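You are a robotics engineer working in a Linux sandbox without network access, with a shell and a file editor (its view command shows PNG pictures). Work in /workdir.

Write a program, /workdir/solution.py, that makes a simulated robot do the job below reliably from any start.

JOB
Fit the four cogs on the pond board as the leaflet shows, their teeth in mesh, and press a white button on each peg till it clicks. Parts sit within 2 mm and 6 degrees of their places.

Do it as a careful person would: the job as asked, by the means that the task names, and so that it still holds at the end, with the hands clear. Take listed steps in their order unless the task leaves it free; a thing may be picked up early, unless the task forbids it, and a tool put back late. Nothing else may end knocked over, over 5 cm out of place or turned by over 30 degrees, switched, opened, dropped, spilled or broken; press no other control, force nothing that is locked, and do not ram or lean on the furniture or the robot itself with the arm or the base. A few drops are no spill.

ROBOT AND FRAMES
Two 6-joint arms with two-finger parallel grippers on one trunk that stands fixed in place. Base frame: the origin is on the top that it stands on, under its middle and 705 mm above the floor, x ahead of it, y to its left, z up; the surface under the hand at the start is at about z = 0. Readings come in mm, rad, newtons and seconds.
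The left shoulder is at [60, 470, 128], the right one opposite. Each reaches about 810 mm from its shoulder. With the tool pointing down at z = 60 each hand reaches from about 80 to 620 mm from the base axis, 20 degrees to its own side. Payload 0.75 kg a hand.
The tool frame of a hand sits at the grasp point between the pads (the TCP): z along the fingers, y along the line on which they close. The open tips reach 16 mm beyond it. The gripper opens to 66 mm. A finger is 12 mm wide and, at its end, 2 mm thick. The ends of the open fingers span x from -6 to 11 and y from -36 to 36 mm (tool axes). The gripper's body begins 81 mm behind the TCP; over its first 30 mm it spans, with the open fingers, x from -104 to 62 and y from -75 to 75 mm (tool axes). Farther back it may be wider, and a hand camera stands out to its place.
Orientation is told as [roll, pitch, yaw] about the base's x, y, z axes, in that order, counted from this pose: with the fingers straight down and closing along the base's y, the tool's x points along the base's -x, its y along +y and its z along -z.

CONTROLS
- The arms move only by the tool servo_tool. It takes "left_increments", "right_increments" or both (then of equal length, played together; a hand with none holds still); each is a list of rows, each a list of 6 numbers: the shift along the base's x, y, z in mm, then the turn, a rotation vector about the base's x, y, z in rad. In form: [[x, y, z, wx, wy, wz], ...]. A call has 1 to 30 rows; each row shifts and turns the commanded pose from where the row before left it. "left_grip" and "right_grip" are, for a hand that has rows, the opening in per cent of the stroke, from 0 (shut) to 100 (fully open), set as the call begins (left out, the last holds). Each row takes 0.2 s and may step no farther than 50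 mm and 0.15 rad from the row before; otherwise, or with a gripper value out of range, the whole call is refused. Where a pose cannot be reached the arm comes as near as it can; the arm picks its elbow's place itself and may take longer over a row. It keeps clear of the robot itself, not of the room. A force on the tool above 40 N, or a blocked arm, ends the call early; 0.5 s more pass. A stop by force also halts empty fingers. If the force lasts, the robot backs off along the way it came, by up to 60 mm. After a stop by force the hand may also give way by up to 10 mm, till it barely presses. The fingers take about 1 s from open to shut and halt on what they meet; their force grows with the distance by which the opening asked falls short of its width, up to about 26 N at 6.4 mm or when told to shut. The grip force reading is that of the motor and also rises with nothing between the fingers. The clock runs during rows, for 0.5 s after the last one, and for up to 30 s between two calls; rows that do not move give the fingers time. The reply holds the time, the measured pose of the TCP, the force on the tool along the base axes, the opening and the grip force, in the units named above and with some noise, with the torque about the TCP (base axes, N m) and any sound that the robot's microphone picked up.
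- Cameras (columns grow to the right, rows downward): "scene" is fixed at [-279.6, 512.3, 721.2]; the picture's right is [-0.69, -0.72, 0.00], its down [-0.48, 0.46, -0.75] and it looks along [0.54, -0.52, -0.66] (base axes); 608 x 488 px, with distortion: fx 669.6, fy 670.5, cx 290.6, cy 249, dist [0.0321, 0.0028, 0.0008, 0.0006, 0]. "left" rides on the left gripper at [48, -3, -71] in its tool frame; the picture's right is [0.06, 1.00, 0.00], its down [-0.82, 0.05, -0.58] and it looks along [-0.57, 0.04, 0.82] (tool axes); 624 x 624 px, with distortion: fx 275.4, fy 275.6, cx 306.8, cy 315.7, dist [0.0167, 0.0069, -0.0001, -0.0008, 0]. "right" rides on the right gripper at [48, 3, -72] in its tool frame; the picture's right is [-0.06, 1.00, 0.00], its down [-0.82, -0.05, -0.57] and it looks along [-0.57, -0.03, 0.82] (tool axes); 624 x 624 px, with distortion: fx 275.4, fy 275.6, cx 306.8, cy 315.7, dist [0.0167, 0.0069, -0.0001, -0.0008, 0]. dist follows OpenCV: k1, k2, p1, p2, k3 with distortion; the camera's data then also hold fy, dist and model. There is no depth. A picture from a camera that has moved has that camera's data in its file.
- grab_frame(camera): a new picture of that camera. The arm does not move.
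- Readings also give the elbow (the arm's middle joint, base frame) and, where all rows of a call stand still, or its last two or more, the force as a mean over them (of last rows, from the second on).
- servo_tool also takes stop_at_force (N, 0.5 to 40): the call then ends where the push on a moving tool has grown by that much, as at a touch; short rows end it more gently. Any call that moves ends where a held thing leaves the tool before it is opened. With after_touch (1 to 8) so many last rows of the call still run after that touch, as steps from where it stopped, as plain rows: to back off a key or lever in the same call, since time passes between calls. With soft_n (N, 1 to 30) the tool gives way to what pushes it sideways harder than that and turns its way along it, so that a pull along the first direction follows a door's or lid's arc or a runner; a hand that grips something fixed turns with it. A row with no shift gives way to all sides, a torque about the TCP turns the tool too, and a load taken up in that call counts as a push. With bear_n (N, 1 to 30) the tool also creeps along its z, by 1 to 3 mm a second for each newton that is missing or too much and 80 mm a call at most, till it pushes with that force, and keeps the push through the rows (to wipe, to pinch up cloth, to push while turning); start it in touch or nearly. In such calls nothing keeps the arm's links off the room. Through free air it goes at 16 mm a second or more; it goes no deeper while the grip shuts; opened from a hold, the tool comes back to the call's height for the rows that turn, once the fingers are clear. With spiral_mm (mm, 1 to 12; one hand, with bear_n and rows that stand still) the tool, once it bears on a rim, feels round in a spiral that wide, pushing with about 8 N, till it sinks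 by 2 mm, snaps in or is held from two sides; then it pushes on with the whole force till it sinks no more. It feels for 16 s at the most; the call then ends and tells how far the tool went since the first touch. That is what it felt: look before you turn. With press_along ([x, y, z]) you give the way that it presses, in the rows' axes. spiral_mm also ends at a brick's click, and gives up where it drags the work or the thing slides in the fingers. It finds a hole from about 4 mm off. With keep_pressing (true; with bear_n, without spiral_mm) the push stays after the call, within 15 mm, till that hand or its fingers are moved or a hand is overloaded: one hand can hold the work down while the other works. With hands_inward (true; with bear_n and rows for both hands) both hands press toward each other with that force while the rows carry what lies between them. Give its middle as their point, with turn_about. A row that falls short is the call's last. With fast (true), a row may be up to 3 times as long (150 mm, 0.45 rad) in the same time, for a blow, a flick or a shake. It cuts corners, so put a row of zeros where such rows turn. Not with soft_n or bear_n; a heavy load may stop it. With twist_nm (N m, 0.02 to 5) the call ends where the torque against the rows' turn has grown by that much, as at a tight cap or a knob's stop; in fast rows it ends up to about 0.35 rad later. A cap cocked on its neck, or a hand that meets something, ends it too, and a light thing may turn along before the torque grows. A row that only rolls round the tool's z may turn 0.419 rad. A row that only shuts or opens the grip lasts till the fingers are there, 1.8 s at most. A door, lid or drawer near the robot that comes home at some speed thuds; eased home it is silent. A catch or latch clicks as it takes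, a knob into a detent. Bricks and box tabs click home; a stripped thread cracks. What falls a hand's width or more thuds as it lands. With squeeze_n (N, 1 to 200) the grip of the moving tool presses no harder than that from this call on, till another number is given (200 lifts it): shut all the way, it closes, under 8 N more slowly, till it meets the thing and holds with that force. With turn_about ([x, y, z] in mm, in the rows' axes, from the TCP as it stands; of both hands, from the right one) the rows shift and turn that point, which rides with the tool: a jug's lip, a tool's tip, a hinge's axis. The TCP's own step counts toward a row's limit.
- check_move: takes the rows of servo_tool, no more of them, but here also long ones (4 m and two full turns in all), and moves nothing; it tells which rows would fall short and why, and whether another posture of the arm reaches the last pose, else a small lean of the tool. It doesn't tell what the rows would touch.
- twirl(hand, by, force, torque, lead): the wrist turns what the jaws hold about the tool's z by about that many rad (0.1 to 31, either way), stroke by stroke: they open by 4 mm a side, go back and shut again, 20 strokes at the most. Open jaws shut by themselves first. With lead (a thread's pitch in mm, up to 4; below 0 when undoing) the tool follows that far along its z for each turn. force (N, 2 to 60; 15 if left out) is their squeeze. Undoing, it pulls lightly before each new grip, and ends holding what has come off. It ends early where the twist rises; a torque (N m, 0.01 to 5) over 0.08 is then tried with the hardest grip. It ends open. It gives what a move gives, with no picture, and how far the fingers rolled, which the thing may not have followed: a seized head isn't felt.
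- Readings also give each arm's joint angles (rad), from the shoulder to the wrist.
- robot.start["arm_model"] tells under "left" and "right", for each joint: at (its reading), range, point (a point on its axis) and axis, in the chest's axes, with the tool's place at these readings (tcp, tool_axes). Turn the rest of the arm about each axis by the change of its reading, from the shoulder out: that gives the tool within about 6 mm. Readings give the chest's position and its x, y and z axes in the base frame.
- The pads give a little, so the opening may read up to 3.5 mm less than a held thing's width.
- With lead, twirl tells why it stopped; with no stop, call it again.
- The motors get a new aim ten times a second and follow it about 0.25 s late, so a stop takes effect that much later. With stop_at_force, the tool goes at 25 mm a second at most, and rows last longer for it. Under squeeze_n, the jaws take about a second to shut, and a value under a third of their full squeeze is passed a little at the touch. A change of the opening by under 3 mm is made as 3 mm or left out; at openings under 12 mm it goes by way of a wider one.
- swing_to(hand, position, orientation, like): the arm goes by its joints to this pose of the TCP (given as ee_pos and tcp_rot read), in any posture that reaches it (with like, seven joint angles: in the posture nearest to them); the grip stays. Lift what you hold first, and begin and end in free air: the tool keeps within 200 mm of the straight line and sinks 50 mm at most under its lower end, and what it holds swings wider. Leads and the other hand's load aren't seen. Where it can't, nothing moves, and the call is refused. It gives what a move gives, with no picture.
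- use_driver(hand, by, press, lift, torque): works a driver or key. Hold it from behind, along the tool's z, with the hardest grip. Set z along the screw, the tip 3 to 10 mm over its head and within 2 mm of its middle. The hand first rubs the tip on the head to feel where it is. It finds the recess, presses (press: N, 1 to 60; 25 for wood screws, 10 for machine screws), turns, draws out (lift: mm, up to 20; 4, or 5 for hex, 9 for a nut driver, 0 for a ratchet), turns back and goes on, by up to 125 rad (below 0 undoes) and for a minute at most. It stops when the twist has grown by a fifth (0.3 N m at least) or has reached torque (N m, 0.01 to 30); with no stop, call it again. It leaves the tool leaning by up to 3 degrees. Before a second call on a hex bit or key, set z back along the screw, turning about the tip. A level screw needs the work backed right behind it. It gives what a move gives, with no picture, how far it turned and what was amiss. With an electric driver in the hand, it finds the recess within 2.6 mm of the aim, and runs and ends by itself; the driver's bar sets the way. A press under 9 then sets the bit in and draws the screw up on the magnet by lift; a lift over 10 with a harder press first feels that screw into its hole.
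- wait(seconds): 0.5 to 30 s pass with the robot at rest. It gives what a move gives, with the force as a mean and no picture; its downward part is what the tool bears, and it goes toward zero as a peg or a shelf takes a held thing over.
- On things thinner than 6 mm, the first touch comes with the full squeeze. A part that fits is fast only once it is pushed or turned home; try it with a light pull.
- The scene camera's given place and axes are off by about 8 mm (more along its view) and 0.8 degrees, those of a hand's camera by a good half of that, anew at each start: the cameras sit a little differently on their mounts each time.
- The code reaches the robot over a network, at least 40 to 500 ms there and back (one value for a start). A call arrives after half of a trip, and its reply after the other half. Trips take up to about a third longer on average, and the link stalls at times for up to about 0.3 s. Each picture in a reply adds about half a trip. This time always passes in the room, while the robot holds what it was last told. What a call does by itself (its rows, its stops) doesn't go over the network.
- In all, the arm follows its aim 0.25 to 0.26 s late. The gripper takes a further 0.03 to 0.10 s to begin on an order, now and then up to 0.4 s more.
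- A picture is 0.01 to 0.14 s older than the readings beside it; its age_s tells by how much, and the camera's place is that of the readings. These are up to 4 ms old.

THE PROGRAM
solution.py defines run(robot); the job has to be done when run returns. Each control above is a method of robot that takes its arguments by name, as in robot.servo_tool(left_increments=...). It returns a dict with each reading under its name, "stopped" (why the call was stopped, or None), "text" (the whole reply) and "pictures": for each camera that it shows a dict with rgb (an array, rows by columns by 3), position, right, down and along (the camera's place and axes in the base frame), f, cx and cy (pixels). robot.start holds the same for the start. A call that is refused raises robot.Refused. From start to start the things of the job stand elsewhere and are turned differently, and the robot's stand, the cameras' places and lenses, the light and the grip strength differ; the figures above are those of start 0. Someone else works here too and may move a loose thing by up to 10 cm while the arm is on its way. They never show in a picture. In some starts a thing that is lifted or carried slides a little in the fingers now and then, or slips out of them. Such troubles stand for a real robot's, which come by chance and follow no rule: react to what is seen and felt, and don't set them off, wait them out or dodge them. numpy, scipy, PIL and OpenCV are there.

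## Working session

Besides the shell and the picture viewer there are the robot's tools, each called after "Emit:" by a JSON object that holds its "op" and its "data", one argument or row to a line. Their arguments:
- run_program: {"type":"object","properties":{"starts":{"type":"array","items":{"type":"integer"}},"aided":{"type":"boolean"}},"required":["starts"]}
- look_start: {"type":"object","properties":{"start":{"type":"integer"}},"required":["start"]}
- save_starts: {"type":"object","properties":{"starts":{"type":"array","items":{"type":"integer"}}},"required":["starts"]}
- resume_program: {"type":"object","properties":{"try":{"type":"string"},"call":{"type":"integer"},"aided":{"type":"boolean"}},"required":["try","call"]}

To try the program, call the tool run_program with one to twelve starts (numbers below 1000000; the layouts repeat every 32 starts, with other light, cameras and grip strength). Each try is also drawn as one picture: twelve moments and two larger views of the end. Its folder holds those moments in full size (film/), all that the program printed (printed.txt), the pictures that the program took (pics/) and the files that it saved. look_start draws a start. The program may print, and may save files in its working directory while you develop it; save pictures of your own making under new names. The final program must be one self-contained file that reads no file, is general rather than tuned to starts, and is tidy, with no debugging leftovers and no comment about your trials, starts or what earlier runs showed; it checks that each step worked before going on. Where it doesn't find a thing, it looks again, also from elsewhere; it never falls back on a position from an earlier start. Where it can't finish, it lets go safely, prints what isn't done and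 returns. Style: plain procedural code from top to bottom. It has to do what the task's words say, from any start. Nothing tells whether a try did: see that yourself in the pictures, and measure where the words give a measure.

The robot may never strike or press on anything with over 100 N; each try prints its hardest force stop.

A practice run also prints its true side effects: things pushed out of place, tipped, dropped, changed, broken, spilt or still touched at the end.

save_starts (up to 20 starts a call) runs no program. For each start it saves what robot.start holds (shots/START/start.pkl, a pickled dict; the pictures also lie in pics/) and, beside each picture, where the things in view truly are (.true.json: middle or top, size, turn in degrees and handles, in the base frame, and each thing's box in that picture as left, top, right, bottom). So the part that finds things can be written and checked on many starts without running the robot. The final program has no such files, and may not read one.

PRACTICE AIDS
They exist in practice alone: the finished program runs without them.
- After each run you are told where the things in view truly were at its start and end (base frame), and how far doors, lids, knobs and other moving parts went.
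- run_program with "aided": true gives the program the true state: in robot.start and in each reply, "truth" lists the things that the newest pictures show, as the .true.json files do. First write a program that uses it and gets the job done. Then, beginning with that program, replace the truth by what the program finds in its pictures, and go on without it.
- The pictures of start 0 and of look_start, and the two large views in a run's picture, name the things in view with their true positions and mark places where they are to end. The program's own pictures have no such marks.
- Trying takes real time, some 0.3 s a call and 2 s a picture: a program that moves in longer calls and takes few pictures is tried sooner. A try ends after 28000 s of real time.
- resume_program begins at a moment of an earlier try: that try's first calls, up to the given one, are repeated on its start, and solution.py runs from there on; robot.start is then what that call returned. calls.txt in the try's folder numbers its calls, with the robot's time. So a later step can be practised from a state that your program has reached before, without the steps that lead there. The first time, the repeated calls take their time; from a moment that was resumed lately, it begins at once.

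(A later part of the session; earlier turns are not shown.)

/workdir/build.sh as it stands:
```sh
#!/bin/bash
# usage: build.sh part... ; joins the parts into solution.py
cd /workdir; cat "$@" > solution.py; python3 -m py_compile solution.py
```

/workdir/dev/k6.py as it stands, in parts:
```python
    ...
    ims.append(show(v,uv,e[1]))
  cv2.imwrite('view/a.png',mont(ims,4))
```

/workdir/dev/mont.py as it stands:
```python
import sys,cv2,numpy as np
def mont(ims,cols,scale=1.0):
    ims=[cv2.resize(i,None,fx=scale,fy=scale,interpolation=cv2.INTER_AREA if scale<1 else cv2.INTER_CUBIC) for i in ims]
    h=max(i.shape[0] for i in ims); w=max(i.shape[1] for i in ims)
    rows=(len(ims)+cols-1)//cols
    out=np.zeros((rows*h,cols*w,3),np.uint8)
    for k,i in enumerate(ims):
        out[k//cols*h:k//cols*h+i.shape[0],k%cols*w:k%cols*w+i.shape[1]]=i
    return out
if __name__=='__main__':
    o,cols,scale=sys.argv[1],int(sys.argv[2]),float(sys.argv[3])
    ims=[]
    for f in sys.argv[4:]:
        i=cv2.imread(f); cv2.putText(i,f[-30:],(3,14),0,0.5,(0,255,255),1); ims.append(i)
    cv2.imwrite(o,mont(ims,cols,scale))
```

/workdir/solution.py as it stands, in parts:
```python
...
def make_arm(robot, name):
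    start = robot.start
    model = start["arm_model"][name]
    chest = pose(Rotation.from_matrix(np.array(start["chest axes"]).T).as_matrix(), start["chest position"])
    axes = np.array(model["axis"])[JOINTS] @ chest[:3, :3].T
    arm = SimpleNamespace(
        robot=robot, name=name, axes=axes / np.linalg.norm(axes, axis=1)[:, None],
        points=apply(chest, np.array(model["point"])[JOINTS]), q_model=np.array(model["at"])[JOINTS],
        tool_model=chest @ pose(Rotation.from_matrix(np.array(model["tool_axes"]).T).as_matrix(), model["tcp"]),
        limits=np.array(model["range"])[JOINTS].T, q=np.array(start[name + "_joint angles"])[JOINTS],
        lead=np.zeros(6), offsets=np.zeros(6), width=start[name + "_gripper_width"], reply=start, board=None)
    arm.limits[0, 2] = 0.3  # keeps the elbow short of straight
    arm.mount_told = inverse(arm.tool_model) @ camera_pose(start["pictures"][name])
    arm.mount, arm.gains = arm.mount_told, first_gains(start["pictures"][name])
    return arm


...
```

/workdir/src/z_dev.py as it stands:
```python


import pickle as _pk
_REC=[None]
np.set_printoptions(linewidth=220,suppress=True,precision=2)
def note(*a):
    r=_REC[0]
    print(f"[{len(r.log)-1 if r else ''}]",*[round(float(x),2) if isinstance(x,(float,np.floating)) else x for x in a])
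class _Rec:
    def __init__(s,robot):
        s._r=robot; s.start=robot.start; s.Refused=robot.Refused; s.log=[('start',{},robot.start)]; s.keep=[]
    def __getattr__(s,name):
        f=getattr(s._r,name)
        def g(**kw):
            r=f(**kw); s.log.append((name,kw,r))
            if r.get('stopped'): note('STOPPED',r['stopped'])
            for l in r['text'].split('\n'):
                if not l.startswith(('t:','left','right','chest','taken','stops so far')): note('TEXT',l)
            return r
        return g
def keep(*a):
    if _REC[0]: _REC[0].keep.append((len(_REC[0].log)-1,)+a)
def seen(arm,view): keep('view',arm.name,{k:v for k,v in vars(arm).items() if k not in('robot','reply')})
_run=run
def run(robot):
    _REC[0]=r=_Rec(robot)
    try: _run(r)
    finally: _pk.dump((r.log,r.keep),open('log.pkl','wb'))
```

```bash
cd /workdir && cat runs/009_start1/printed.txt | sed 's/  */ /g' | grep -v "parts .* \[\]"
```

```text
[5] survey 775 [294.75 45.24 15.02] -91.32
[8] survey 792 [293.64 43.78 14.38] -91.39
[11] survey 866 [292.64 45.66 15.36] -91.31
[14] survey 674 [293.77 45.13 16.5 ] -91.06
[17] survey 723 [292.83 44.93 15.08] -91.4
[17] calib right fingers 72 worst 2.39 offs [ 0. 0.18 -0.42 0.51 0.8 -0.14] dX [-0.99 0.68 -3.32] [ 0.32 0.12 -0.05] board [288.52 42.33] -91.06 fing [-0.76 0.26 -3.48]
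[17] parts yellow [(0.78, [249.0, -139.5, 7.3])]
[17] parts blue [(0.74, [336.7, -185.4, 6.9])]
[17] parts yellow [(0.72, [248.3, -138.7, 6.2])]
[17] parts white [(np.float64(0.22), [254.6, -230.7, 6.0])]
[17] parts red [(0.86, [317.7, 356.8, 5.1])]
[17] parts green [(0.8, [312.5, 240.8, 5.6])]
[17] parts white [(np.float64(0.72), [226.8, 297.4, 5.7]), (np.float64(0.7), [225.5, 237.0, 5.9]), (np.float64(0.66), [230.4, 356.8, 5.7])]
[17] parts yellow [(0.78, [249.3, -139.4, 7.5])]
[17] parts blue [(0.63, [336.3, -184.8, 7.6])]
[17] parts white [(np.float64(0.21), [450.7, -198.2, 5.9])]
[17] parts red [(0.76, [315.5, 351.9, 9.2])]
[17] parts green [(0.83, [311.5, 240.6, 6.5])]
[20] parts yellow [(0.81, [249.8, -137.1, 6.2])]
[20] parts blue [(0.77, [338.2, -182.9, 5.1])]
[20] parts white [(np.float64(0.95), [254.6, -211.8, 6.0])]
[25] survey 798 [292.5 50.1 12.81] -89.66
[28] survey 767 [291.1 49.23 13.77] -89.68
[31] survey 798 [296.05 50.62 13.4 ] -89.41
[34] survey 764 [294.53 48.57 12.16] -89.45
[37] survey 766 [293.59 49.16 13.94] -89.87
[37] calib left fingers 72 worst 1.14 offs [-0. 0.01 -0.49 0.3 -1.68 -1.34] dX [ 2.4 -0.5 -3.19] [ 0.17 -0.02 -0.42] board [296.25 40.44] -90.63 fing [ 1.66 -0.97 -3.37]
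[37] parts yellow [(0.27, [257.7, -151.7, -9.5])]
[37] parts green [(0.77, [317.3, 239.6, 6.7])]
[37] parts yellow [(0.47, [258.2, -141.9, 4.0])]
[37] parts blue [(0.58, [346.7, -187.4, 4.8])]
[37] parts green [(0.28, [365.8, -274.2, 15.1])]
[37] parts green [(0.75, [317.2, 237.5, 7.5])]
[37] parts yellow [(0.31, [259.1, -141.2, 2.2])]
[37] parts yellow [(0.28, [262.6, -140.3, 2.3])]
[37] parts green [(0.71, [318.2, 239.8, 6.4])]
[40] parts red [(0.77, [322.5, 353.4, 7.4])]
[40] parts green [(0.78, [319.2, 237.4, 5.7])]
[40] parts white [(np.float64(0.96), [231.5, 232.2, 6.9]), (np.float64(0.95), [232.4, 293.2, 6.9]), (np.float64(0.93), [235.3, 353.8, 7.1])]
[40] [('red', 0.86, [318.0, 357.0, 5.0]), ('green', 0.83, [311.0, 241.0, 6.0]), ('yellow', 0.81, [250.0, -137.0, 6.0]), ('blue', 0.77, [338.0, -183.0, 5.0]), ('white', np.float64(0.95), [255.0, -212.0, 6.0]), ('white', np.float64(0.96), [232.0, 232.0, 7.0]), ('white', np.float64(0.95), [232.0, 293.0, 7.0]), ('white', np.float64(0.93), [235.0, 354.0, 7.0])]
[40] ===== red left red 0.86 [317.69 356.78 5.13]
[43] parts red [(0.72, [324.4, 352.7, 8.4])]
[43] plan [ 90. 0. -74.19]
[46] parts red [(0.76, [325.0, 352.7, 8.7])]
[50] at grasp [ 0.11 -0.62 -0.36] [ 2.42 0.04 27.14]
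[52] width 20.5
[54] held 0.86 [ 2.72 0.24 28.48] [ 0.3 0.24 1.34 -0.08 0.13 -0.19]
[59] board 317 [ 0.76 -0.26 0.48 -0.05 0.01 0.05]
[59] held 0.69 [ 2.74 0.22 28.38] [ 0.02 -0.03 -0.09 0.03 0.29 0.04]
[61] board 340 [ 0.4 -0.11 0.19 0.04 0. 0.04]
[61] held 0.66 [ 2.71 0.23 28.4 ] [-0.03 0.01 0.01 -0.12 -0.19 -0. ]
[62] lag [ 0.01 0.24 -0.67] [ 0.01 0.19 -0.15] [0.9, -1.0, 2.3]
[63] lag [-0.34 -1.13 0.91] [ 0.28 -0.35 0.35] [1.7, -1.7, 4.0]
[65] lag [0.28 1.05 1.51] [-0.09 -0.09 -0.15] [2.7, -3.9, 3.6]
[67] lag [ 0.64 0.51 -0.41] [-0.18 0.01 0.26] [3.5, -1.9, 4.5]
[69] lag [ 0.43 0.36 -0.67] [ 0.2 -0.06 -0.25] [2.8, -0.5, 5.1]
[71] lag [0.64 0.46 2.12] [ 0.22 -0.11 0.04] [3.9, 0.4, 14.0]
[77] board 626 [-0.11 0.04 0.14 0.03 -0.02 0.02]
[77] seat red 0.69 [-0.03 -0.26 1.97] [ 0.42 -0.03] 0.32
[77] ===== yellow right yellow 0.81 [ 249.83 -137.1 6.22]
[83] parts yellow [(0.75, [250.3, -138.8, 6.3])]
[83] plan [ 0. -6. 32.94]
[86] parts yellow [(0.8, [249.8, -138.7, 6.8])]
[88] at grasp [-0.54 0.76 -0.4 ] [ 4.12 -0.79 27.5 ]
[90] width 20.8
[92] held 0.9 [ 4.38 0.08 27.14] [ 0.26 0.08 -0.36 -0.24 1.15 -0.2 ]
[96] board 445 [-0.89 -0.16 0.25 -0. 0.08 0.06]
[96] held 0.88 [ 4.42 0.09 27.26] [0.04 0. 0.12 0.3 0.36 0.03]
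[96] seat red 0.76 [ 0.47 -0.28 1.89] [-0.07 -0.23] 0.23
[98] board 413 [ 0.19 0.25 0.1 -0.02 0.07 -0. ]
[98] held 0.84 [ 4.37 0.06 27.28] [-0.05 -0.03 0.02 0.17 -0.18 0.04]
[98] seat red 0.73 [ 0.52 -0.32 2.02] [-0.05 -0.36] 0.23
[101] lag [ 0.27 -0.51 -0.94] [-0.3 -0.02 -0.09] [-6.3, -14.9, -1.8]
[102] lag [-0.89 -2.17 -0.14] [-0.03 0.09 0.04] [8.2, 16.7, 0.0]
[104] lag [-0.67 -0.37 0.55] [ 0.04 -0.01 0.14] [0.2, 3.8, 4.4]
[106] lag [-0.45 -0.25 -1.85] [-0.2 0.04 0.22] [1.6, 3.4, 3.5]
[108] lag [-0.34 -0.25 1.54] [-0.13 0.02 -0. ] [-1.9, -1.2, 3.4]
[110] lag [-0.03 -0.04 1.34] [-0.17 -0.01 -0.13] [1.1, 3.7, 10.1]
[116] board 467 [-0.01 -0.18 0.14 0.01 0.04 0.01]
[116] seat yellow 0.74 [-0.03 0.4 0.91] [-0.4 0.61] 143.16
[116] ===== blue right blue 0.77 [ 338.16 -182.9 5.05]
[120] parts blue [(0.79, [337.7, -183.7, 6.3])]
[120] plan [ 0. 0. 34.34]
[123] parts blue [(0.82, [340.4, -136.5, 7.2])]
[123] plan [ 0. 0. 35.27]
[127] parts blue [(0.72, [340.3, -136.9, 6.8])]
[129] at grasp [ 0.4 -0.2 -0.18] [ 3.34 0.2 27.33]
[131] width 20.8
[133] held 0.64 [ 3.47 -0.01 26.41] [ 0.13 -0.01 -0.93 0.03 0.21 0.14]
[137] board 456 [ 0.4 -0.25 -0.02 0.03 -0.07 -0.03]
[137] held 0.86 [ 3.63 0.09 26.34] [ 0.16 0.09 -0.06 -0.1 0.13 -0.01]
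[137] seat yellow 0.0 [-0. 0. 1.] [ 0. -0.] 143.16
[139] board 449 [ 0.14 0.16 -0.01 -0.01 -0.04 -0.01]
[139] held 0.86 [ 3.64 0.09 26.24] [ 0.02 -0. -0.1 -0.07 -0.2 -0.03]
[139] seat yellow 0.28 [0.23 0.02 1.28] [-0.41 1.04] 144.46
[141] lag [ 0.42 -0.21 -1.08] [-0.18 0.2 0.12] [-4.7, -12.9, -2.6]
[142] lag [-0.36 -1.28 -2.79] [-0.24 -0.12 0.1 ] [2.6, 6.0, 3.7]
[144] lag [-0.75 -0.37 2.6 ] [-0.14 0.02 -0.31] [1.4, 2.3, 2.3]
[146] lag [-0.83 0.25 -0.51] [0. 0.12 0.08] [1.1, 3.0, 3.0]
[148] lag [-0.51 -0.62 -1.02] [0.28 0.03 0.07] [0.9, 4.4, 3.0]
[150] lag [-0.51 0.17 2.08] [-0.09 0.05 0.18] [-6.5, -14.9, -0.5]
[156] board 568 [-0.36 0.19 -0.06 0. -0.02 0.01]
[156] seat blue 0.68 [-0.05 0.33 1.26] [-0.18 -0.42] 136.99
[156] ===== green left green 0.83 [311.47 240.57 6.5 ]
[162] parts green [(0.73, [319.6, 237.4, 6.2])]
[162] plan [ 10. 0. -32.56]
[165] parts green [(0.69, [319.8, 237.7, 7.4])]
[170] at grasp [-0.12 -0.47 -0.09] [ 2.71 0.49 27.42]
[172] width 20.8
[174] held 0.68 [ 2.12 0.16 27.04] [-0.59 0.16 -0.38 0.42 0.09 -0.03]
[178] board 322 [-1.19 1.35 -0.72 0.02 0.07 -0.1 ]
[178] held 0.79 [ 2.38 0.17 26.99] [ 0.25 0.01 -0.06 -0.09 0.63 0.18]
[178] seat blue 0.82 [-0.14 0.25 2. ] [1.08 0.42] 137.02
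[180] board 277 [-0.26 -0.21 0.11 -0.01 0.06 0.03]
[180] held 0.75 [ 2.17 0.17 27.09] [-0.2 -0. 0.11 0.01 -0.51 0. ]
[180] seat blue 0.82 [-0.13 0.23 1.96] [0.59 0.4 ] 137.03
[185] lag [-0.41 -1.2 3.81] [-0.73 -0.26 0.01] [6.8, -10.9, -1.5]
[186] lag [-0.16 1.94 -0.95] [0.38 0.14 0.11] [1.7, -4.5, 3.6]
[188] lag [0.75 0.51 1.55] [0.38 0.14 0.11] [1.8, -2.2, 3.4]
[190] lag [ 0.5 0.51 -0.57] [-0.24 -0.23 -0.09] [11.1, -18.1, 0.2]
[192] lag [0.72 0.78 0.59] [ 0.02 -0.24 0.19] [-3.1, 8.9, 0.0]
[194] lag [0.73 0.47 1.78] [ 0.01 -0.04 0.25] [3.1, -2.0, 9.8]
[200] board 318 [ 0.66 0.12 0.08 0.05 0.06 -0.02]
[200] seat green 0.75 [ 0.26 -0.01 1.26] [ 0.25 -0. ] 53.66
[200] ===== white left red 0.96 [231.53 232.22 6.88]
[204] parts white [(np.float64(0.94), [236.4, 355.0, 7.2]), (np.float64(0.94), [233.6, 294.2, 7.1]), (np.float64(0.9), [232.9, 233.1, 6.8])]
[204] plan [ 0. 0. -29.62]
[207] parts white [(np.float64(0.94), [234.1, 293.9, 8.0]), (np.float64(0.9), [233.4, 233.1, 8.1]), (np.float64(0.75), [236.8, 354.4, 8.1])]
[211] at grasp [ 0.23 -0.83 -0.44] [ 3.23 0.87 18.55]
[213] width 17.0
[215] held 1.0 [ 2.58 0.25 19.07] [-0.65 0.25 0.52 0.04 -0.05 -0.01]
[219] board 410 [ 0.41 -1.39 0.09 -0.03 -0.09 0.11]
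[219] held 0.98 [ 2.74 0.14 18.71] [ 0.16 -0.11 -0.37 -0.08 0.02 -0. ]
[221] board 375 [ 0.43 -0.27 0.29 -0.01 -0.06 0. ]
[221] held 0.91 [ 2.88 0.22 18.46] [ 0.14 0.08 -0.25 -0.04 0.03 -0. ]
[229] lag [0.22 1.05 0.24] [ 0.16 0.19 -0.27] [1.8, -2.8, -3.4]
[230] lag [ 1.11 -0.86 3.22] [-0.3 -0.26 0.26] [0.9, -0.1, 9.5]
[232] lag [ 2.11 -1.49 4. ] [-0.75 -0.87 0.04] [4.4, -4.9, 14.1]
[234] lag [1.18 0.02 2.69] [-0.35 0.07 -0.25] [1.7, -0.2, 12.2]
[236] lag [1.04 0.19 4.59] [-0.25 -0.43 -0.13] [3.5, 0.3, 18.1]
[238] lag [0.55 0.27 4.74] [ 0.03 -0.24 0.55] [1.9, 1.9, 32.3]
[240] STOPPED stopped in row 4 (left hand): the force on the tool passed its limit at 46 N (the readings are from after the stop); the commanded pose is now the measured one
[240] TEXT stopped in row 4 (left hand): the force on the tool passed its limit at 46 N (the readings are from after the stop); the commanded pose is now the measured one
[240] lag [0.28 0.08 8.87] [-0.31 -0.08 -0.07] [-2.4, 2.1, 3.3]
[246] board 456 [-0.56 0.26 -0.2 -0.04 -0.04 0.01]
[246] seat white 1.0 [-0.4 -0.3 28.86] [0.41 0.58] -0.09
[246] ===== white left yellow 0.95 [232.39 293.21 6.93]
[249] parts white [(np.float64(0.93), [236.9, 353.9, 6.9]), (np.float64(0.86), [234.2, 293.0, 7.0])]
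[249] plan [ 0. 0. -29.5]
[252] parts white [(np.float64(0.97), [237.4, 353.9, 8.1]), (np.float64(0.95), [234.7, 293.4, 8.1])]
[254] at grasp [ 0.08 -0.1 0.44] [ 3.12 0.08 19.43]
[256] width 17.0
[258] held 1.0 [ 2.6 0.26 19.44] [-0.52 0.26 0. 0.07 -0.02 -0.01]
[262] board 372 [-0.66 0.44 -0.12 0. 0.05 -0.04]
[262] held 0.92 [ 2.61 0.25 19.48] [ 0.01 -0.02 0.04 -0. -0.01 0. ]
[264] board 310 [ 0.7 0.11 0.23 -0.01 0.05 0.03]
[264] held 1.0 [ 2.67 0.3 19.37] [ 0.07 0.05 -0.11 0.07 -0.01 0. ]
[266] lag [0.49 0.03 0.44] [-0.13 -0.19 -0.02] [1.0, -3.1, 3.2]
[267] lag [0.51 0.12 1.95] [-0.23 -0.13 0.28] [0.9, -2.2, 3.1]
[269] lag [ 0.35 -0.19 0.11] [-0.14 0.26 -0.12] [1.6, -1.8, 3.4]
[271] lag [0.42 0.09 1.71] [ 0.03 -0.15 -0.13] [1.3, -1.6, 11.0]
[273] lag [ 0.42 -0.12 4.42] [-0.06 -0.3 -0.01] [4.4, -3.9, 16.6]
[275] lag [ 1.37 -0.34 4.28] [-0.6 -0.46 0.06] [3.9, -5.3, 17.8]
[277] lag [ 1.48 -0.24 8. ] [-0.75 -0.51 0.01] [4.1, -2.8, 25.6]
[283] board 394 [-0.29 -0.25 -0.16 0.03 0.03 -0.04]
[283] seat white 0.94 [ 0.1 -0.3 28.51] [0.47 0.26] 5.31
[283] ===== white right green 0.95 [ 254.59 -211.76 5.98]
[289] parts white [(np.float64(0.97), [255.3, -212.9, 6.6])]
[289] plan [ 0. 0. 29.98]
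[292] parts white [(np.float64(0.97), [255.0, -212.4, 7.2])]
[295] at grasp [ 0.17 -0.02 -0.73] [ 3.17 -0.04 18.27]
[297] width 16.8
[299] held 1.0 [ 2.8 0.03 18.59] [-0.37 0.03 0.32 -0. -0.03 0. ]
[303] board 336 [ 0. 0.36 0.43 -0.01 0.01 0.01]
[303] held 0.97 [ 2.87 0.05 18.45] [ 0.07 0.01 -0.15 0.02 -0. 0. ]
[305] board 291 [ 0.04 0.24 -0.18 -0.01 0.01 0.01]
[305] held 0.97 [ 2.85 0.06 18.54] [-0.02 0.01 0.09 0.03 -0.02 0. ]
[309] lag [ 0.03 -0.25 -0.5 ] [-0.16 -0.02 -0. ] [7.4, 11.5, 0.2]
[310] lag [-0.87 -0.74 0.81] [-0.11 0.13 -0.01] [3.5, 5.8, 8.3]
[312] lag [-0.55 -0.43 -0.51] [ 0.08 -0.09 0.16] [3.0, 3.0, 4.5]
[314] lag [-0.36 0.17 1.59] [-0.06 0.03 -0.01] [-8.7, -14.6, 0.2]
[316] lag [-0.15 0.47 4.79] [ 0.05 -0.04 -0.01] [0.3, 1.6, 16.2]
[318] TEXT heard: snap
[318] lag [0.57 0.19 4.56] [ 0.72 -0.52 0.09] [1.4, 4.8, 17.9]
[320] lag [0.48 0.19 8.55] [ 0.74 -0.57 -0.03] [-4.9, -7.7, 18.4]
[326] board 363 [-0.16 -0.14 -0.06 -0.03 0.06 0.01]
[326] seat white 0.98 [-0.06 -0.23 27.08] [-0.39 0.35] -0.23
[326] ===== white left blue 0.93 [235.27 353.79 7.06]
[332] parts white [(np.float64(0.87), [237.5, 353.3, 7.0])]
[332] plan [ 0. 0. -32.54]
[334] parts white [(np.float64(0.89), [238.2, 353.4, 8.3]), (np.float64(0.27), [271.8, 532.4, 6.0])]
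[336] at grasp [-0.3 0.28 0.31] [ 2.65 -0.23 19.32]
[338] width 17.0
[340] held 1.0 [ 1.93 0.24 18.8 ] [-0.72 0.24 -0.53 0.06 0.01 0. ]
[344] board 423 [-0.14 0.72 -0.42 0.01 -0.04 -0.01]
[344] held 0.98 [ 2.45 0.28 17.71] [ 0.52 0.04 -1.09 0.02 0.07 0. ]
[346] board 400 [ 0.32 0.24 0.21 0.03 -0. 0.04]
[346] held 0.83 [ 2.65 0.27 17.42] [ 0.2 -0.01 -0.28 0.02 0.01 0. ]
[354] lag [-0.19 -0.54 -0.66] [-0.05 0.24 -0.02] [-2.1, 5.1, -0.2]
[355] lag [-0.1 0.74 0.81] [ 0.25 -0.14 0.03] [2.6, -5.7, 4.3]
[357] lag [-0.39 0.32 1.33] [-0. -0.12 0.09] [2.0, -4.1, 4.5]
[359] TEXT heard: snap
[359] lag [-0.05 0.51 1.96] [-0.29 0.06 0.22] [0.5, -1.9, 9.9]
[361] lag [0.05 0.41 5.76] [-0.29 0.05 0.05] [1.7, -2.1, 17.5]
[363] lag [ 1.44 -0.22 5.91] [-0.48 -0.71 -0.29] [-1.7, 6.3, 16.7]
[365] lag [ 1.67 -0.21 9.91] [-0.61 -0.36 0.11] [-1.7, 7.6, 29.6]
[371] board 409 [-0.04 -0.04 -0.17 0.02 0.02 -0.04]
[371] seat white 1.0 [ 0.21 -0.41 27.35] [0.38 0.45] -1.84
```

```bash
cd /workdir && cat > dev/k13.py <<'E'
import sys,pickle; sys.path[:0]=['.','dev']
from solution import *
from k6 import show
from mont import mont
log,kp=pickle.load(open('runs/009_start1/log.pkl','rb'))
print({k:v for k,v in log[318][2].items() if k not in('pictures','truth')})
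ims=[]
for i in (221,231,233,235,237,239,241,246,313,315,317,319):
    im=(255*(log[i][2]['pictures'][log[i][1]['camera']]['rgb'][200:380,210:390,::-1]/255.)**.6).astype(np.uint8); im=cv2.resize(im,None,fx=2.2,fy=2.2,interpolation=cv2.INTER_CUBIC); cv2.putText(im,str(i),(3,14),0,.5,(0,255,255)); ims.append(im)
cv2.imwrite('view/a.png',mont(ims,4))
E
python3 dev/k13.py
```

```text
{'stopped': None, 'text': "t: 396.6\nleft_ee_pos: [251.6, 380.0, 185.4]\nleft_tcp_rot: [0.028, 0.045, 0.028]\nleft_ft_force: [-1.1, 0.3, 1.1]\nleft_ft_torque: [0.02, 0.02, -0.02]\nleft_gripper_width: 65.8\nleft_grasp_force: 0.0\nleft_joint angles: [0.442, -0.445, 0.0, 2.147, -0.003, 1.492, 0.469]\nleft_elbow: [-7.9, 501.9, 425.1]\nright_ee_pos: [318.3, -16.9, 59.2]\nright_tcp_rot: [0.009, -0.024, 0.524]\nright_ft_force: [1.4, 4.8, 17.9]\nright_ft_torque: [-0.54, 0.16, -0.05]\nright_gripper_width: 16.5\nright_grasp_force: 29.8\nright_joint angles: [1.054, 0.637, 0.0, 1.187, -0.003, 1.293, 0.532]\nright_elbow: [171.9, -273.0, 334.0]\nright joints allow a turn about the tool's z of: [2.443, -3.491]\nchest position: [0.1, -0.1, 128.1]\nchest axes: [[1.0, 0.0, 0.0002], [0.0, 1.0, 0.0], [-0.0002, 0.0, 1.0]]\nheard: snap\nstops so far: 1, the hardest at 46 N", 't': 396.6, 'left_ee_pos': [251.6, 380.0, 185.4], 'left_tcp_rot': [0.028, 0.045, 0.028], 'left_ft_force': [-1.1, 0.3, 1.1], 'left_ft_torque': [0.02, 0.02, -0.02], 'left_gripper_width': 65.8, 'left_grasp_force': 0.0, 'left_joint angles': [0.442, -0.445, 0.0, 2.147, -0.003, 1.492, 0.469], 'left_elbow': [-7.9, 501.9, 425.1], 'right_ee_pos': [318.3, -16.9, 59.2], 'right_tcp_rot': [0.009, -0.024, 0.524], 'right_ft_force': [1.4, 4.8, 17.9], 'right_ft_torque': [-0.54, 0.16, -0.05], 'right_gripper_width': 16.5, 'right_grasp_force': 29.8, 'right_joint angles':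 [1.054, 0.637, 0.0, 1.187, -0.003, 1.293, 0.532], 'right_elbow': [171.9, -273.0, 334.0], "right joints allow a turn about the tool's z of": [2.443, -3.491], 'chest position': [0.1, -0.1, 128.1], 'chest axes': [[1.0, 0.0, 0.0002], [0.0, 1.0, 0.0], [-0.0002, 0.0, 1.0]], 'heard': 'snap', 'stops so far': '1, the hardest at 46 N'}
```

View /workdir/view/a.png

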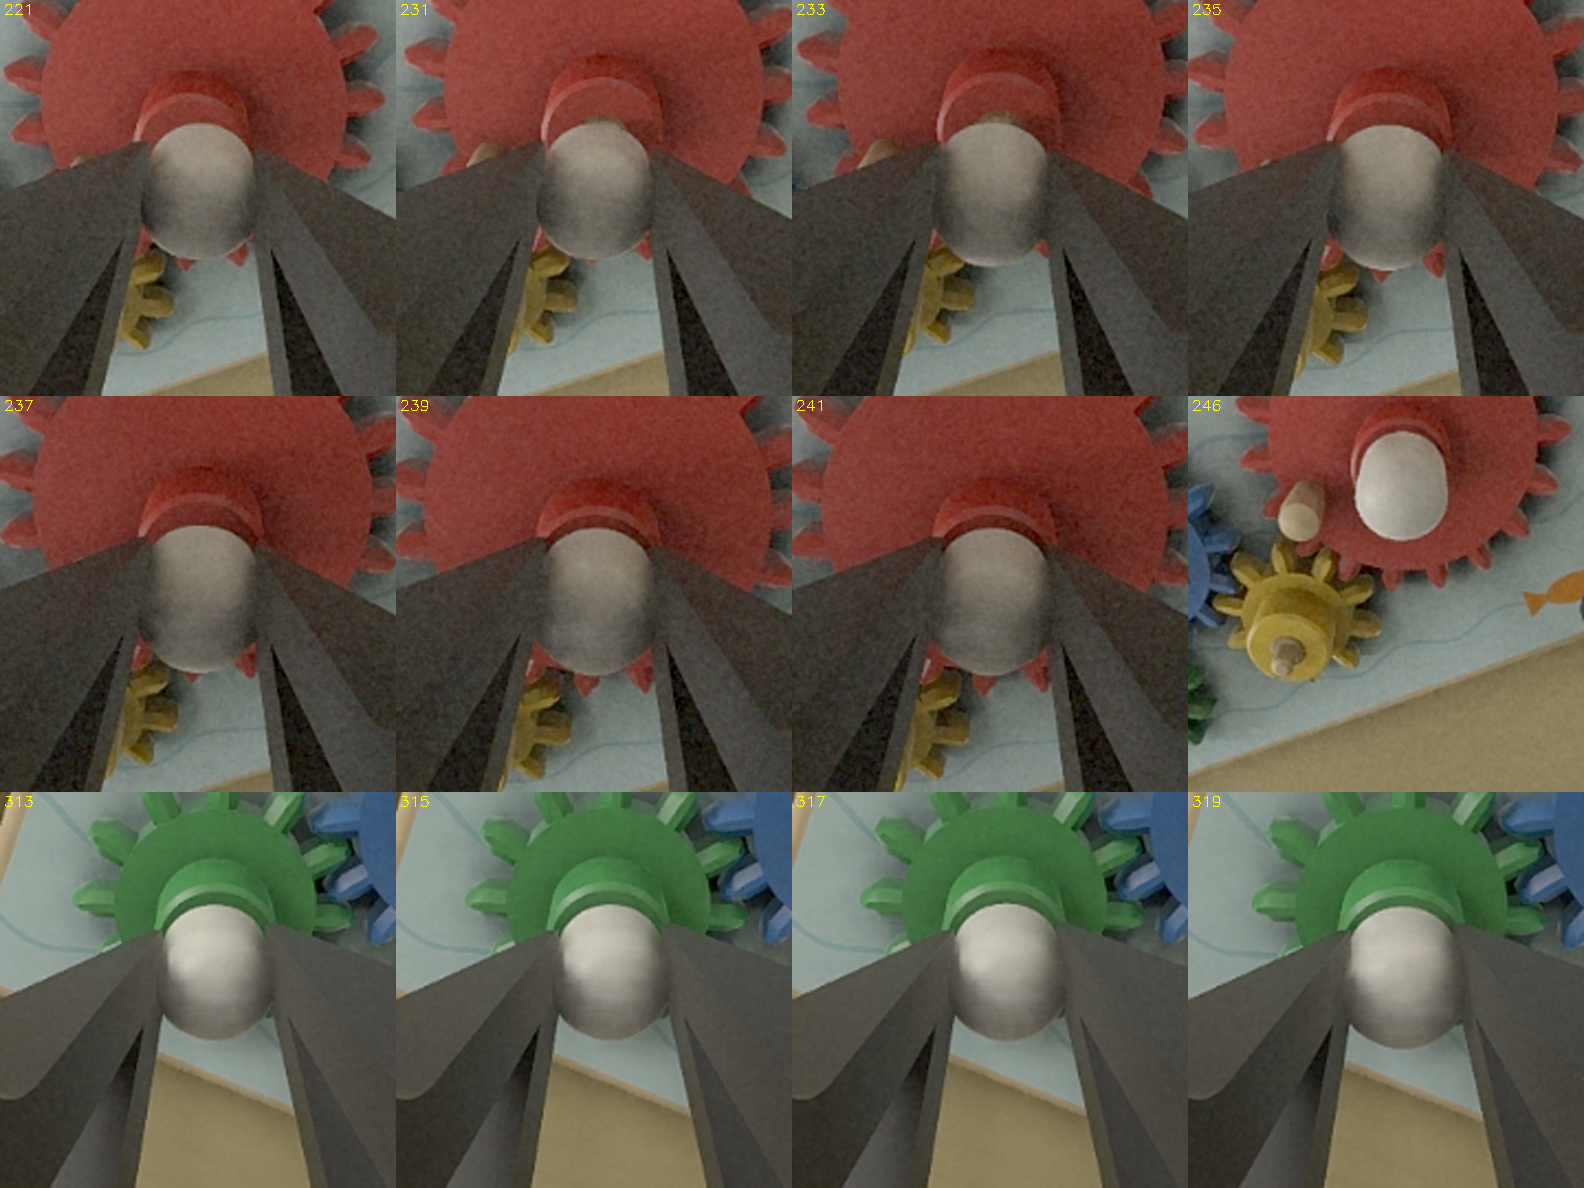

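View /workdir/runs/009_start1/film.png

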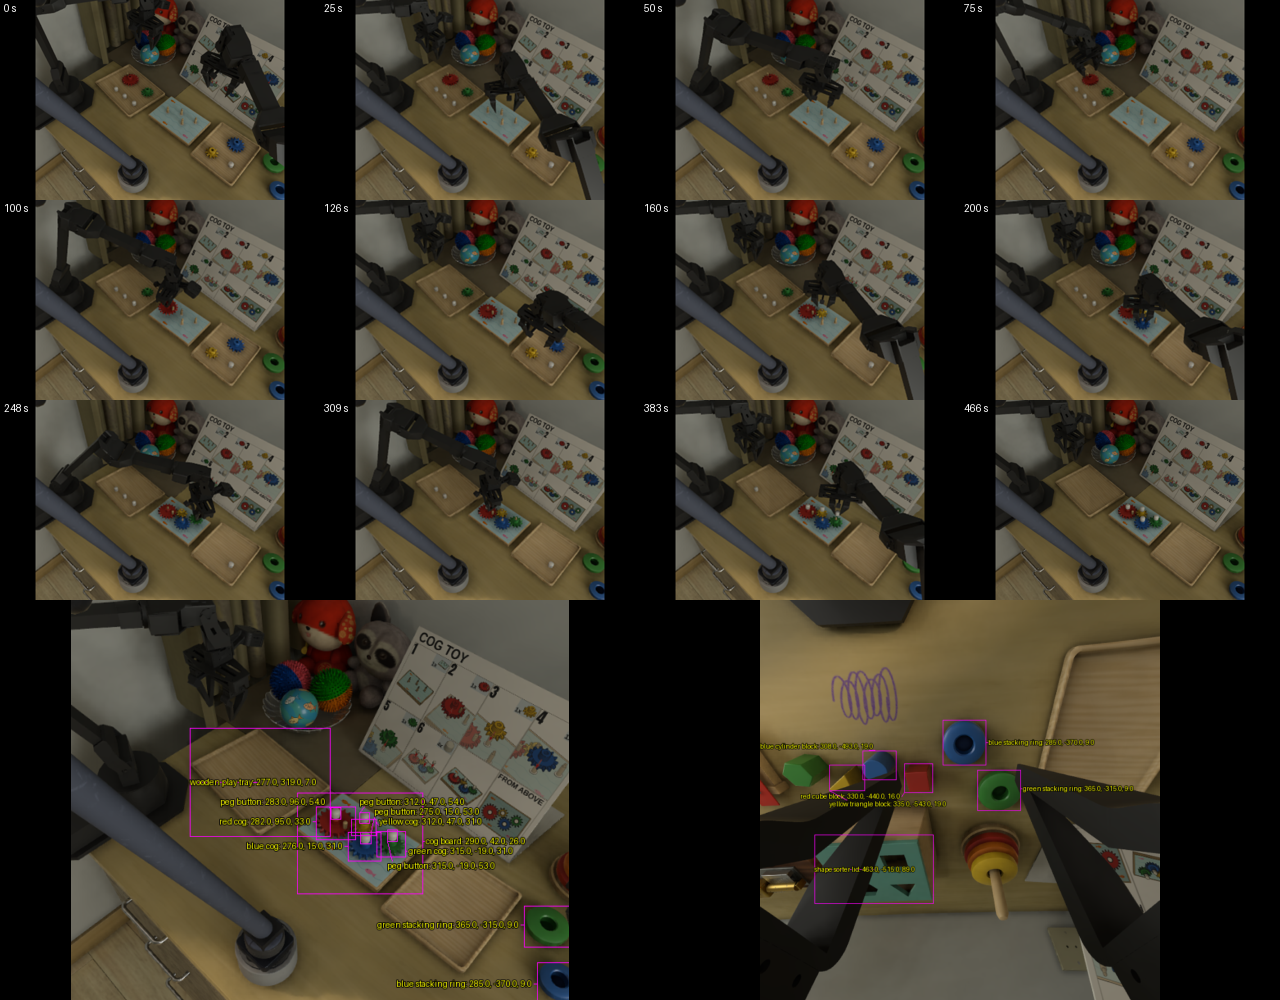

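```bash
cd /workdir && cat mk.sh && wc -l src/*.py && cat src/a_geom.py
```

```text
#!/bin/bash
cd /workdir; ./build.sh src/a_geom.py src/b_board.py src/c_parts.py src/d_main.py "$@" src/z_dev.py
  210 src/a_geom.py
  252 src/b_board.py
  151 src/c_parts.py
  337 src/d_main.py
   47 src/x_exp1.py
   21 src/x_exp2.py
   27 src/x_exp3.py
   28 src/z_dev.py
 1073 total
from types import SimpleNamespace

import cv2
import numpy as np
from scipy.ndimage import gaussian_filter1d
from scipy.spatial.transform import Rotation

# Lengths are in mm, angles in rad. A pose is a 4 x 4 matrix.

# The toy. The board's frame lies in the middle of the pond, x toward the pink fish's end.
BOARD_TOP = 18.0
POND = np.array([101.0, 68.27])
FISH = np.array([[-80.3, 51.54], [-28.13, -57.3], [68.56, -50.56]])
PEGS = {"red": np.array([-54.27, -8.21]), "yellow": np.array([-5.9, 22.0]),
        "blue": np.array([26.86, -14.41]), "green": np.array([60.93, 26.16])}
PEG_TOP, PEG_SHOULDER, WASHER = 34.0, 25.5, 1.0
TEETH = {"red": 18, "yellow": 10, "blue": 14, "green": 12}
CRANK = 26.0
WOOD_TINT, POND_TINT = (0.12, -0.3), (-0.17, 0.06)

# The robot.
JOINTS = [0, 1, 3, 4, 5, 6]
WRIST, REACH = 200.0, 594.0  # from the tool's point to the wrist, and from there to the shoulder at most
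STROKE = 66.0
FINGER_END = 15.6
FINGER_SHAPE = np.array([[10.1, 0, 15.6], [-0.4, 0, 15.6], [21, 31, -45], [-21, 2, -45]])
DOWN = np.diag([-1.0, 1.0, -1.0])


# ---------------------------------------------------------------- poses

def pose(rotation=np.eye(3), place=(0, 0, 0)):
    m = np.eye(4)
    m[:3, :3], m[:3, 3] = rotation, place
    return m


def turn(vector):
    return Rotation.from_rotvec(vector).as_matrix()


def spin(angle):
    return turn([0, 0, angle])


def twist(six):
    return pose(turn(six[3:]), six[:3])


def inverse(m):
    return pose(m[:3, :3].T, -m[:3, :3].T @ m[:3, 3])


def apply(m, points):
    return np.asarray(points, float) @ m[:3, :3].T + m[:3, 3]


def between(a, b):
    """The shift and the turn, in base axes, that take pose a to pose b."""
    return np.r_[b[:3, 3] - a[:3, 3], Rotation.from_matrix(b[:3, :3] @ a[:3, :3].T).as_rotvec()]


def moved(m, six):
    return pose(turn(six[3:]) @ m[:3, :3], m[:3, 3] + six[:3])


def raised(m, height):
    return pose(m[:3, :3], m[:3, 3] + [0, 0, height])


def hand_pose(place, yaw=0.0, pitch=0.0):
    return pose(spin(yaw) @ turn([0, pitch, 0]) @ DOWN, place)


def heading(m):
    """The yaw of a flat thing or of a hand, both told by their y axis."""
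    return np.arctan2(-m[0, 1], m[1, 1])


def wrap(angle, period=2 * np.pi):
    return (angle + period / 2) % period - period / 2


def length(vector):
    return float(np.linalg.norm(vector))


def least_squares(residuals, x, rounds=4):
    for _ in range(rounds):
        r = residuals(x)
        slope = np.stack([(residuals(x + 1e-5 * e) - r) / 1e-5 for e in np.eye(len(x))], 1)
        x = x - np.linalg.lstsq(slope, r, rcond=None)[0]
    return x


# ---------------------------------------------------------------- the arm's kinematics

def kinematics(arm, q):
    """The tool's pose and the Jacobian at the joint angles q."""
    m, axes, points = np.eye(4), [], []
    for axis, point, r in zip(arm.axes, arm.points, turn(arm.axes * (q - arm.q_model)[:, None])):
        axes.append(m[:3, :3] @ axis)
        points.append(apply(m, point))
        m = m @ pose(r, point - r @ point)
    m = m @ arm.tool_model
    return m, np.r_[np.cross(axes, m[:3, 3] - np.array(points)).T, np.array(axes).T]


def tool_at(arm, q):
    return kinematics(arm, q)[0]


def joints_for(arm, goal, q):
    for _ in range(25):
        m, jacobian = kinematics(arm, q)
        change = np.linalg.lstsq(jacobian, between(m, goal), rcond=None)[0]
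        q = np.clip(q + change * min(1, 0.25 / (np.abs(change).max() + 1e-9)), *arm.limits)
        if np.abs(change).max() < 1e-5:
            break
    return q


def tool(arm):
    """Where the tool truly is, as well as the calibration knows."""
    return tool_at(arm, arm.q + arm.offsets)


def camera_pose(picture):
    axes = np.c_[picture["right"], picture["down"], picture["along"]]
    return pose(Rotation.from_matrix(axes).as_matrix(), picture["position"])


def make_arm(robot, name):
    start = robot.start
    model = start["arm_model"][name]
    chest = pose(Rotation.from_matrix(np.array(start["chest axes"]).T).as_matrix(), start["chest position"])
    axes = np.array(model["axis"])[JOINTS] @ chest[:3, :3].T
    arm = SimpleNamespace(
        robot=robot, name=name, axes=axes / np.linalg.norm(axes, axis=1)[:, None],
        points=apply(chest, np.array(model["point"])[JOINTS]), q_model=np.array(model["at"])[JOINTS],
        tool_model=chest @ pose(Rotation.from_matrix(np.array(model["tool_axes"]).T).as_matrix(), model["tcp"]),
        limits=np.array(model["range"])[JOINTS].T, q=np.array(start[name + "_joint angles"])[JOINTS],
        lead=np.zeros(6), offsets=np.zeros(6), width=start[name + "_gripper_width"], reply=start, board=None)
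    arm.limits[0, 2] = 0.3  # keeps the elbow short of straight
    arm.mount_told = inverse(arm.tool_model) @ camera_pose(start["pictures"][name])
    arm.mount, arm.gains = arm.mount_told, first_gains(start["pictures"][name])
    return arm


# ---------------------------------------------------------------- moving

def play(arm, q):
    """How far each joint's aim has to lead it before it moves. The load of the outstretched arm adds to it."""
    radius = length(tool_at(arm, q)[:2, 3] - arm.points[1, :2])
    return np.array([2.0, 7 + 0.025 * radius, 4.5 + 0.007 * radius, 2.5, 2.5, 2.5]) / 1000


def send(arm, rows, grip=None, **options):
    options[arm.name + "_increments"] = [[float(v) for v in row] for row in rows]
    if grip is not None:
        options[arm.name + "_grip"] = float(np.clip(100 * grip / STROKE, 0, 100))
    arm.reply = reply = arm.robot.servo_tool(**options)
    read = pose(Rotation.from_euler("xyz", reply[arm.name + "_tcp_rot"]).as_matrix() @ DOWN,
                reply[arm.name + "_ee_pos"])
    arm.q = joints_for(arm, read, np.array(reply[arm.name + "_joint angles"])[JOINTS])
    arm.width = reply[arm.name + "_gripper_width"]
    return reply


def move(arm, goal, pace=25.0, grip=None, **options):
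    """One straight move. Each joint's aim leads it by its play, so that friction holds none back."""
    start = tool(arm)
    way = between(start, goal)
    count = int(np.ceil(max(length(way[:3]) / pace, length(way[3:]) / 0.1, 1)))
    shares = np.r_[np.arange(1, count) / count, 1 - 0.25 / count, 1] if count > 2 else np.arange(1, count + 1) / count
    q = first = arm.q
    lead, path = arm.lead, q + arm.offsets
    aim, rows = tool_at(arm, q + lead), []
    for share in shares:
        path = joints_for(arm, moved(start, way * share), path)
        change = path - arm.offsets - q
        going = np.abs(change) > 0.0004
        q, lead = np.where(going, q + change, q), np.where(going, np.sign(change) * play(arm, q), lead)
        step = between(aim, tool_at(arm, q + lead))
        parts = int(np.ceil(max(length(step[:3]) / 48, length(step[3:]) / 0.14, 1)))
        rows += [step / parts] * parts
        aim = tool_at(arm, q + lead)
    rows.append(np.zeros(6))
    for k in range(0, len(rows), 30):
        reply = send(arm, rows[k:k + 30], grip, **options)
        if reply["stopped"]:
            break
    arm.lead = np.clip(q + lead - arm.q, -play(arm, q), play(arm, q))
    arm.lead = np.where((arm.q - first) * np.sign(lead) > 0.003, lead, arm.lead)
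    return reply


def settle(arm, goal, within=0.7, height_within=1.2, tries=5, **options):
    """Moves, and corrects till the readings agree with the goal."""
    for _ in range(tries):
        reply = move(arm, goal, **options)
        miss = between(tool(arm), goal)
        if reply["stopped"] or (length(miss[:2]) < within and abs(miss[2]) < height_within
                                and length(miss[3:]) < 0.01 * within):
            break
    return reply


def set_grip(arm, opening, rows=3, **options):
    return send(arm, [np.zeros(6)] * rows, opening, **options)
```

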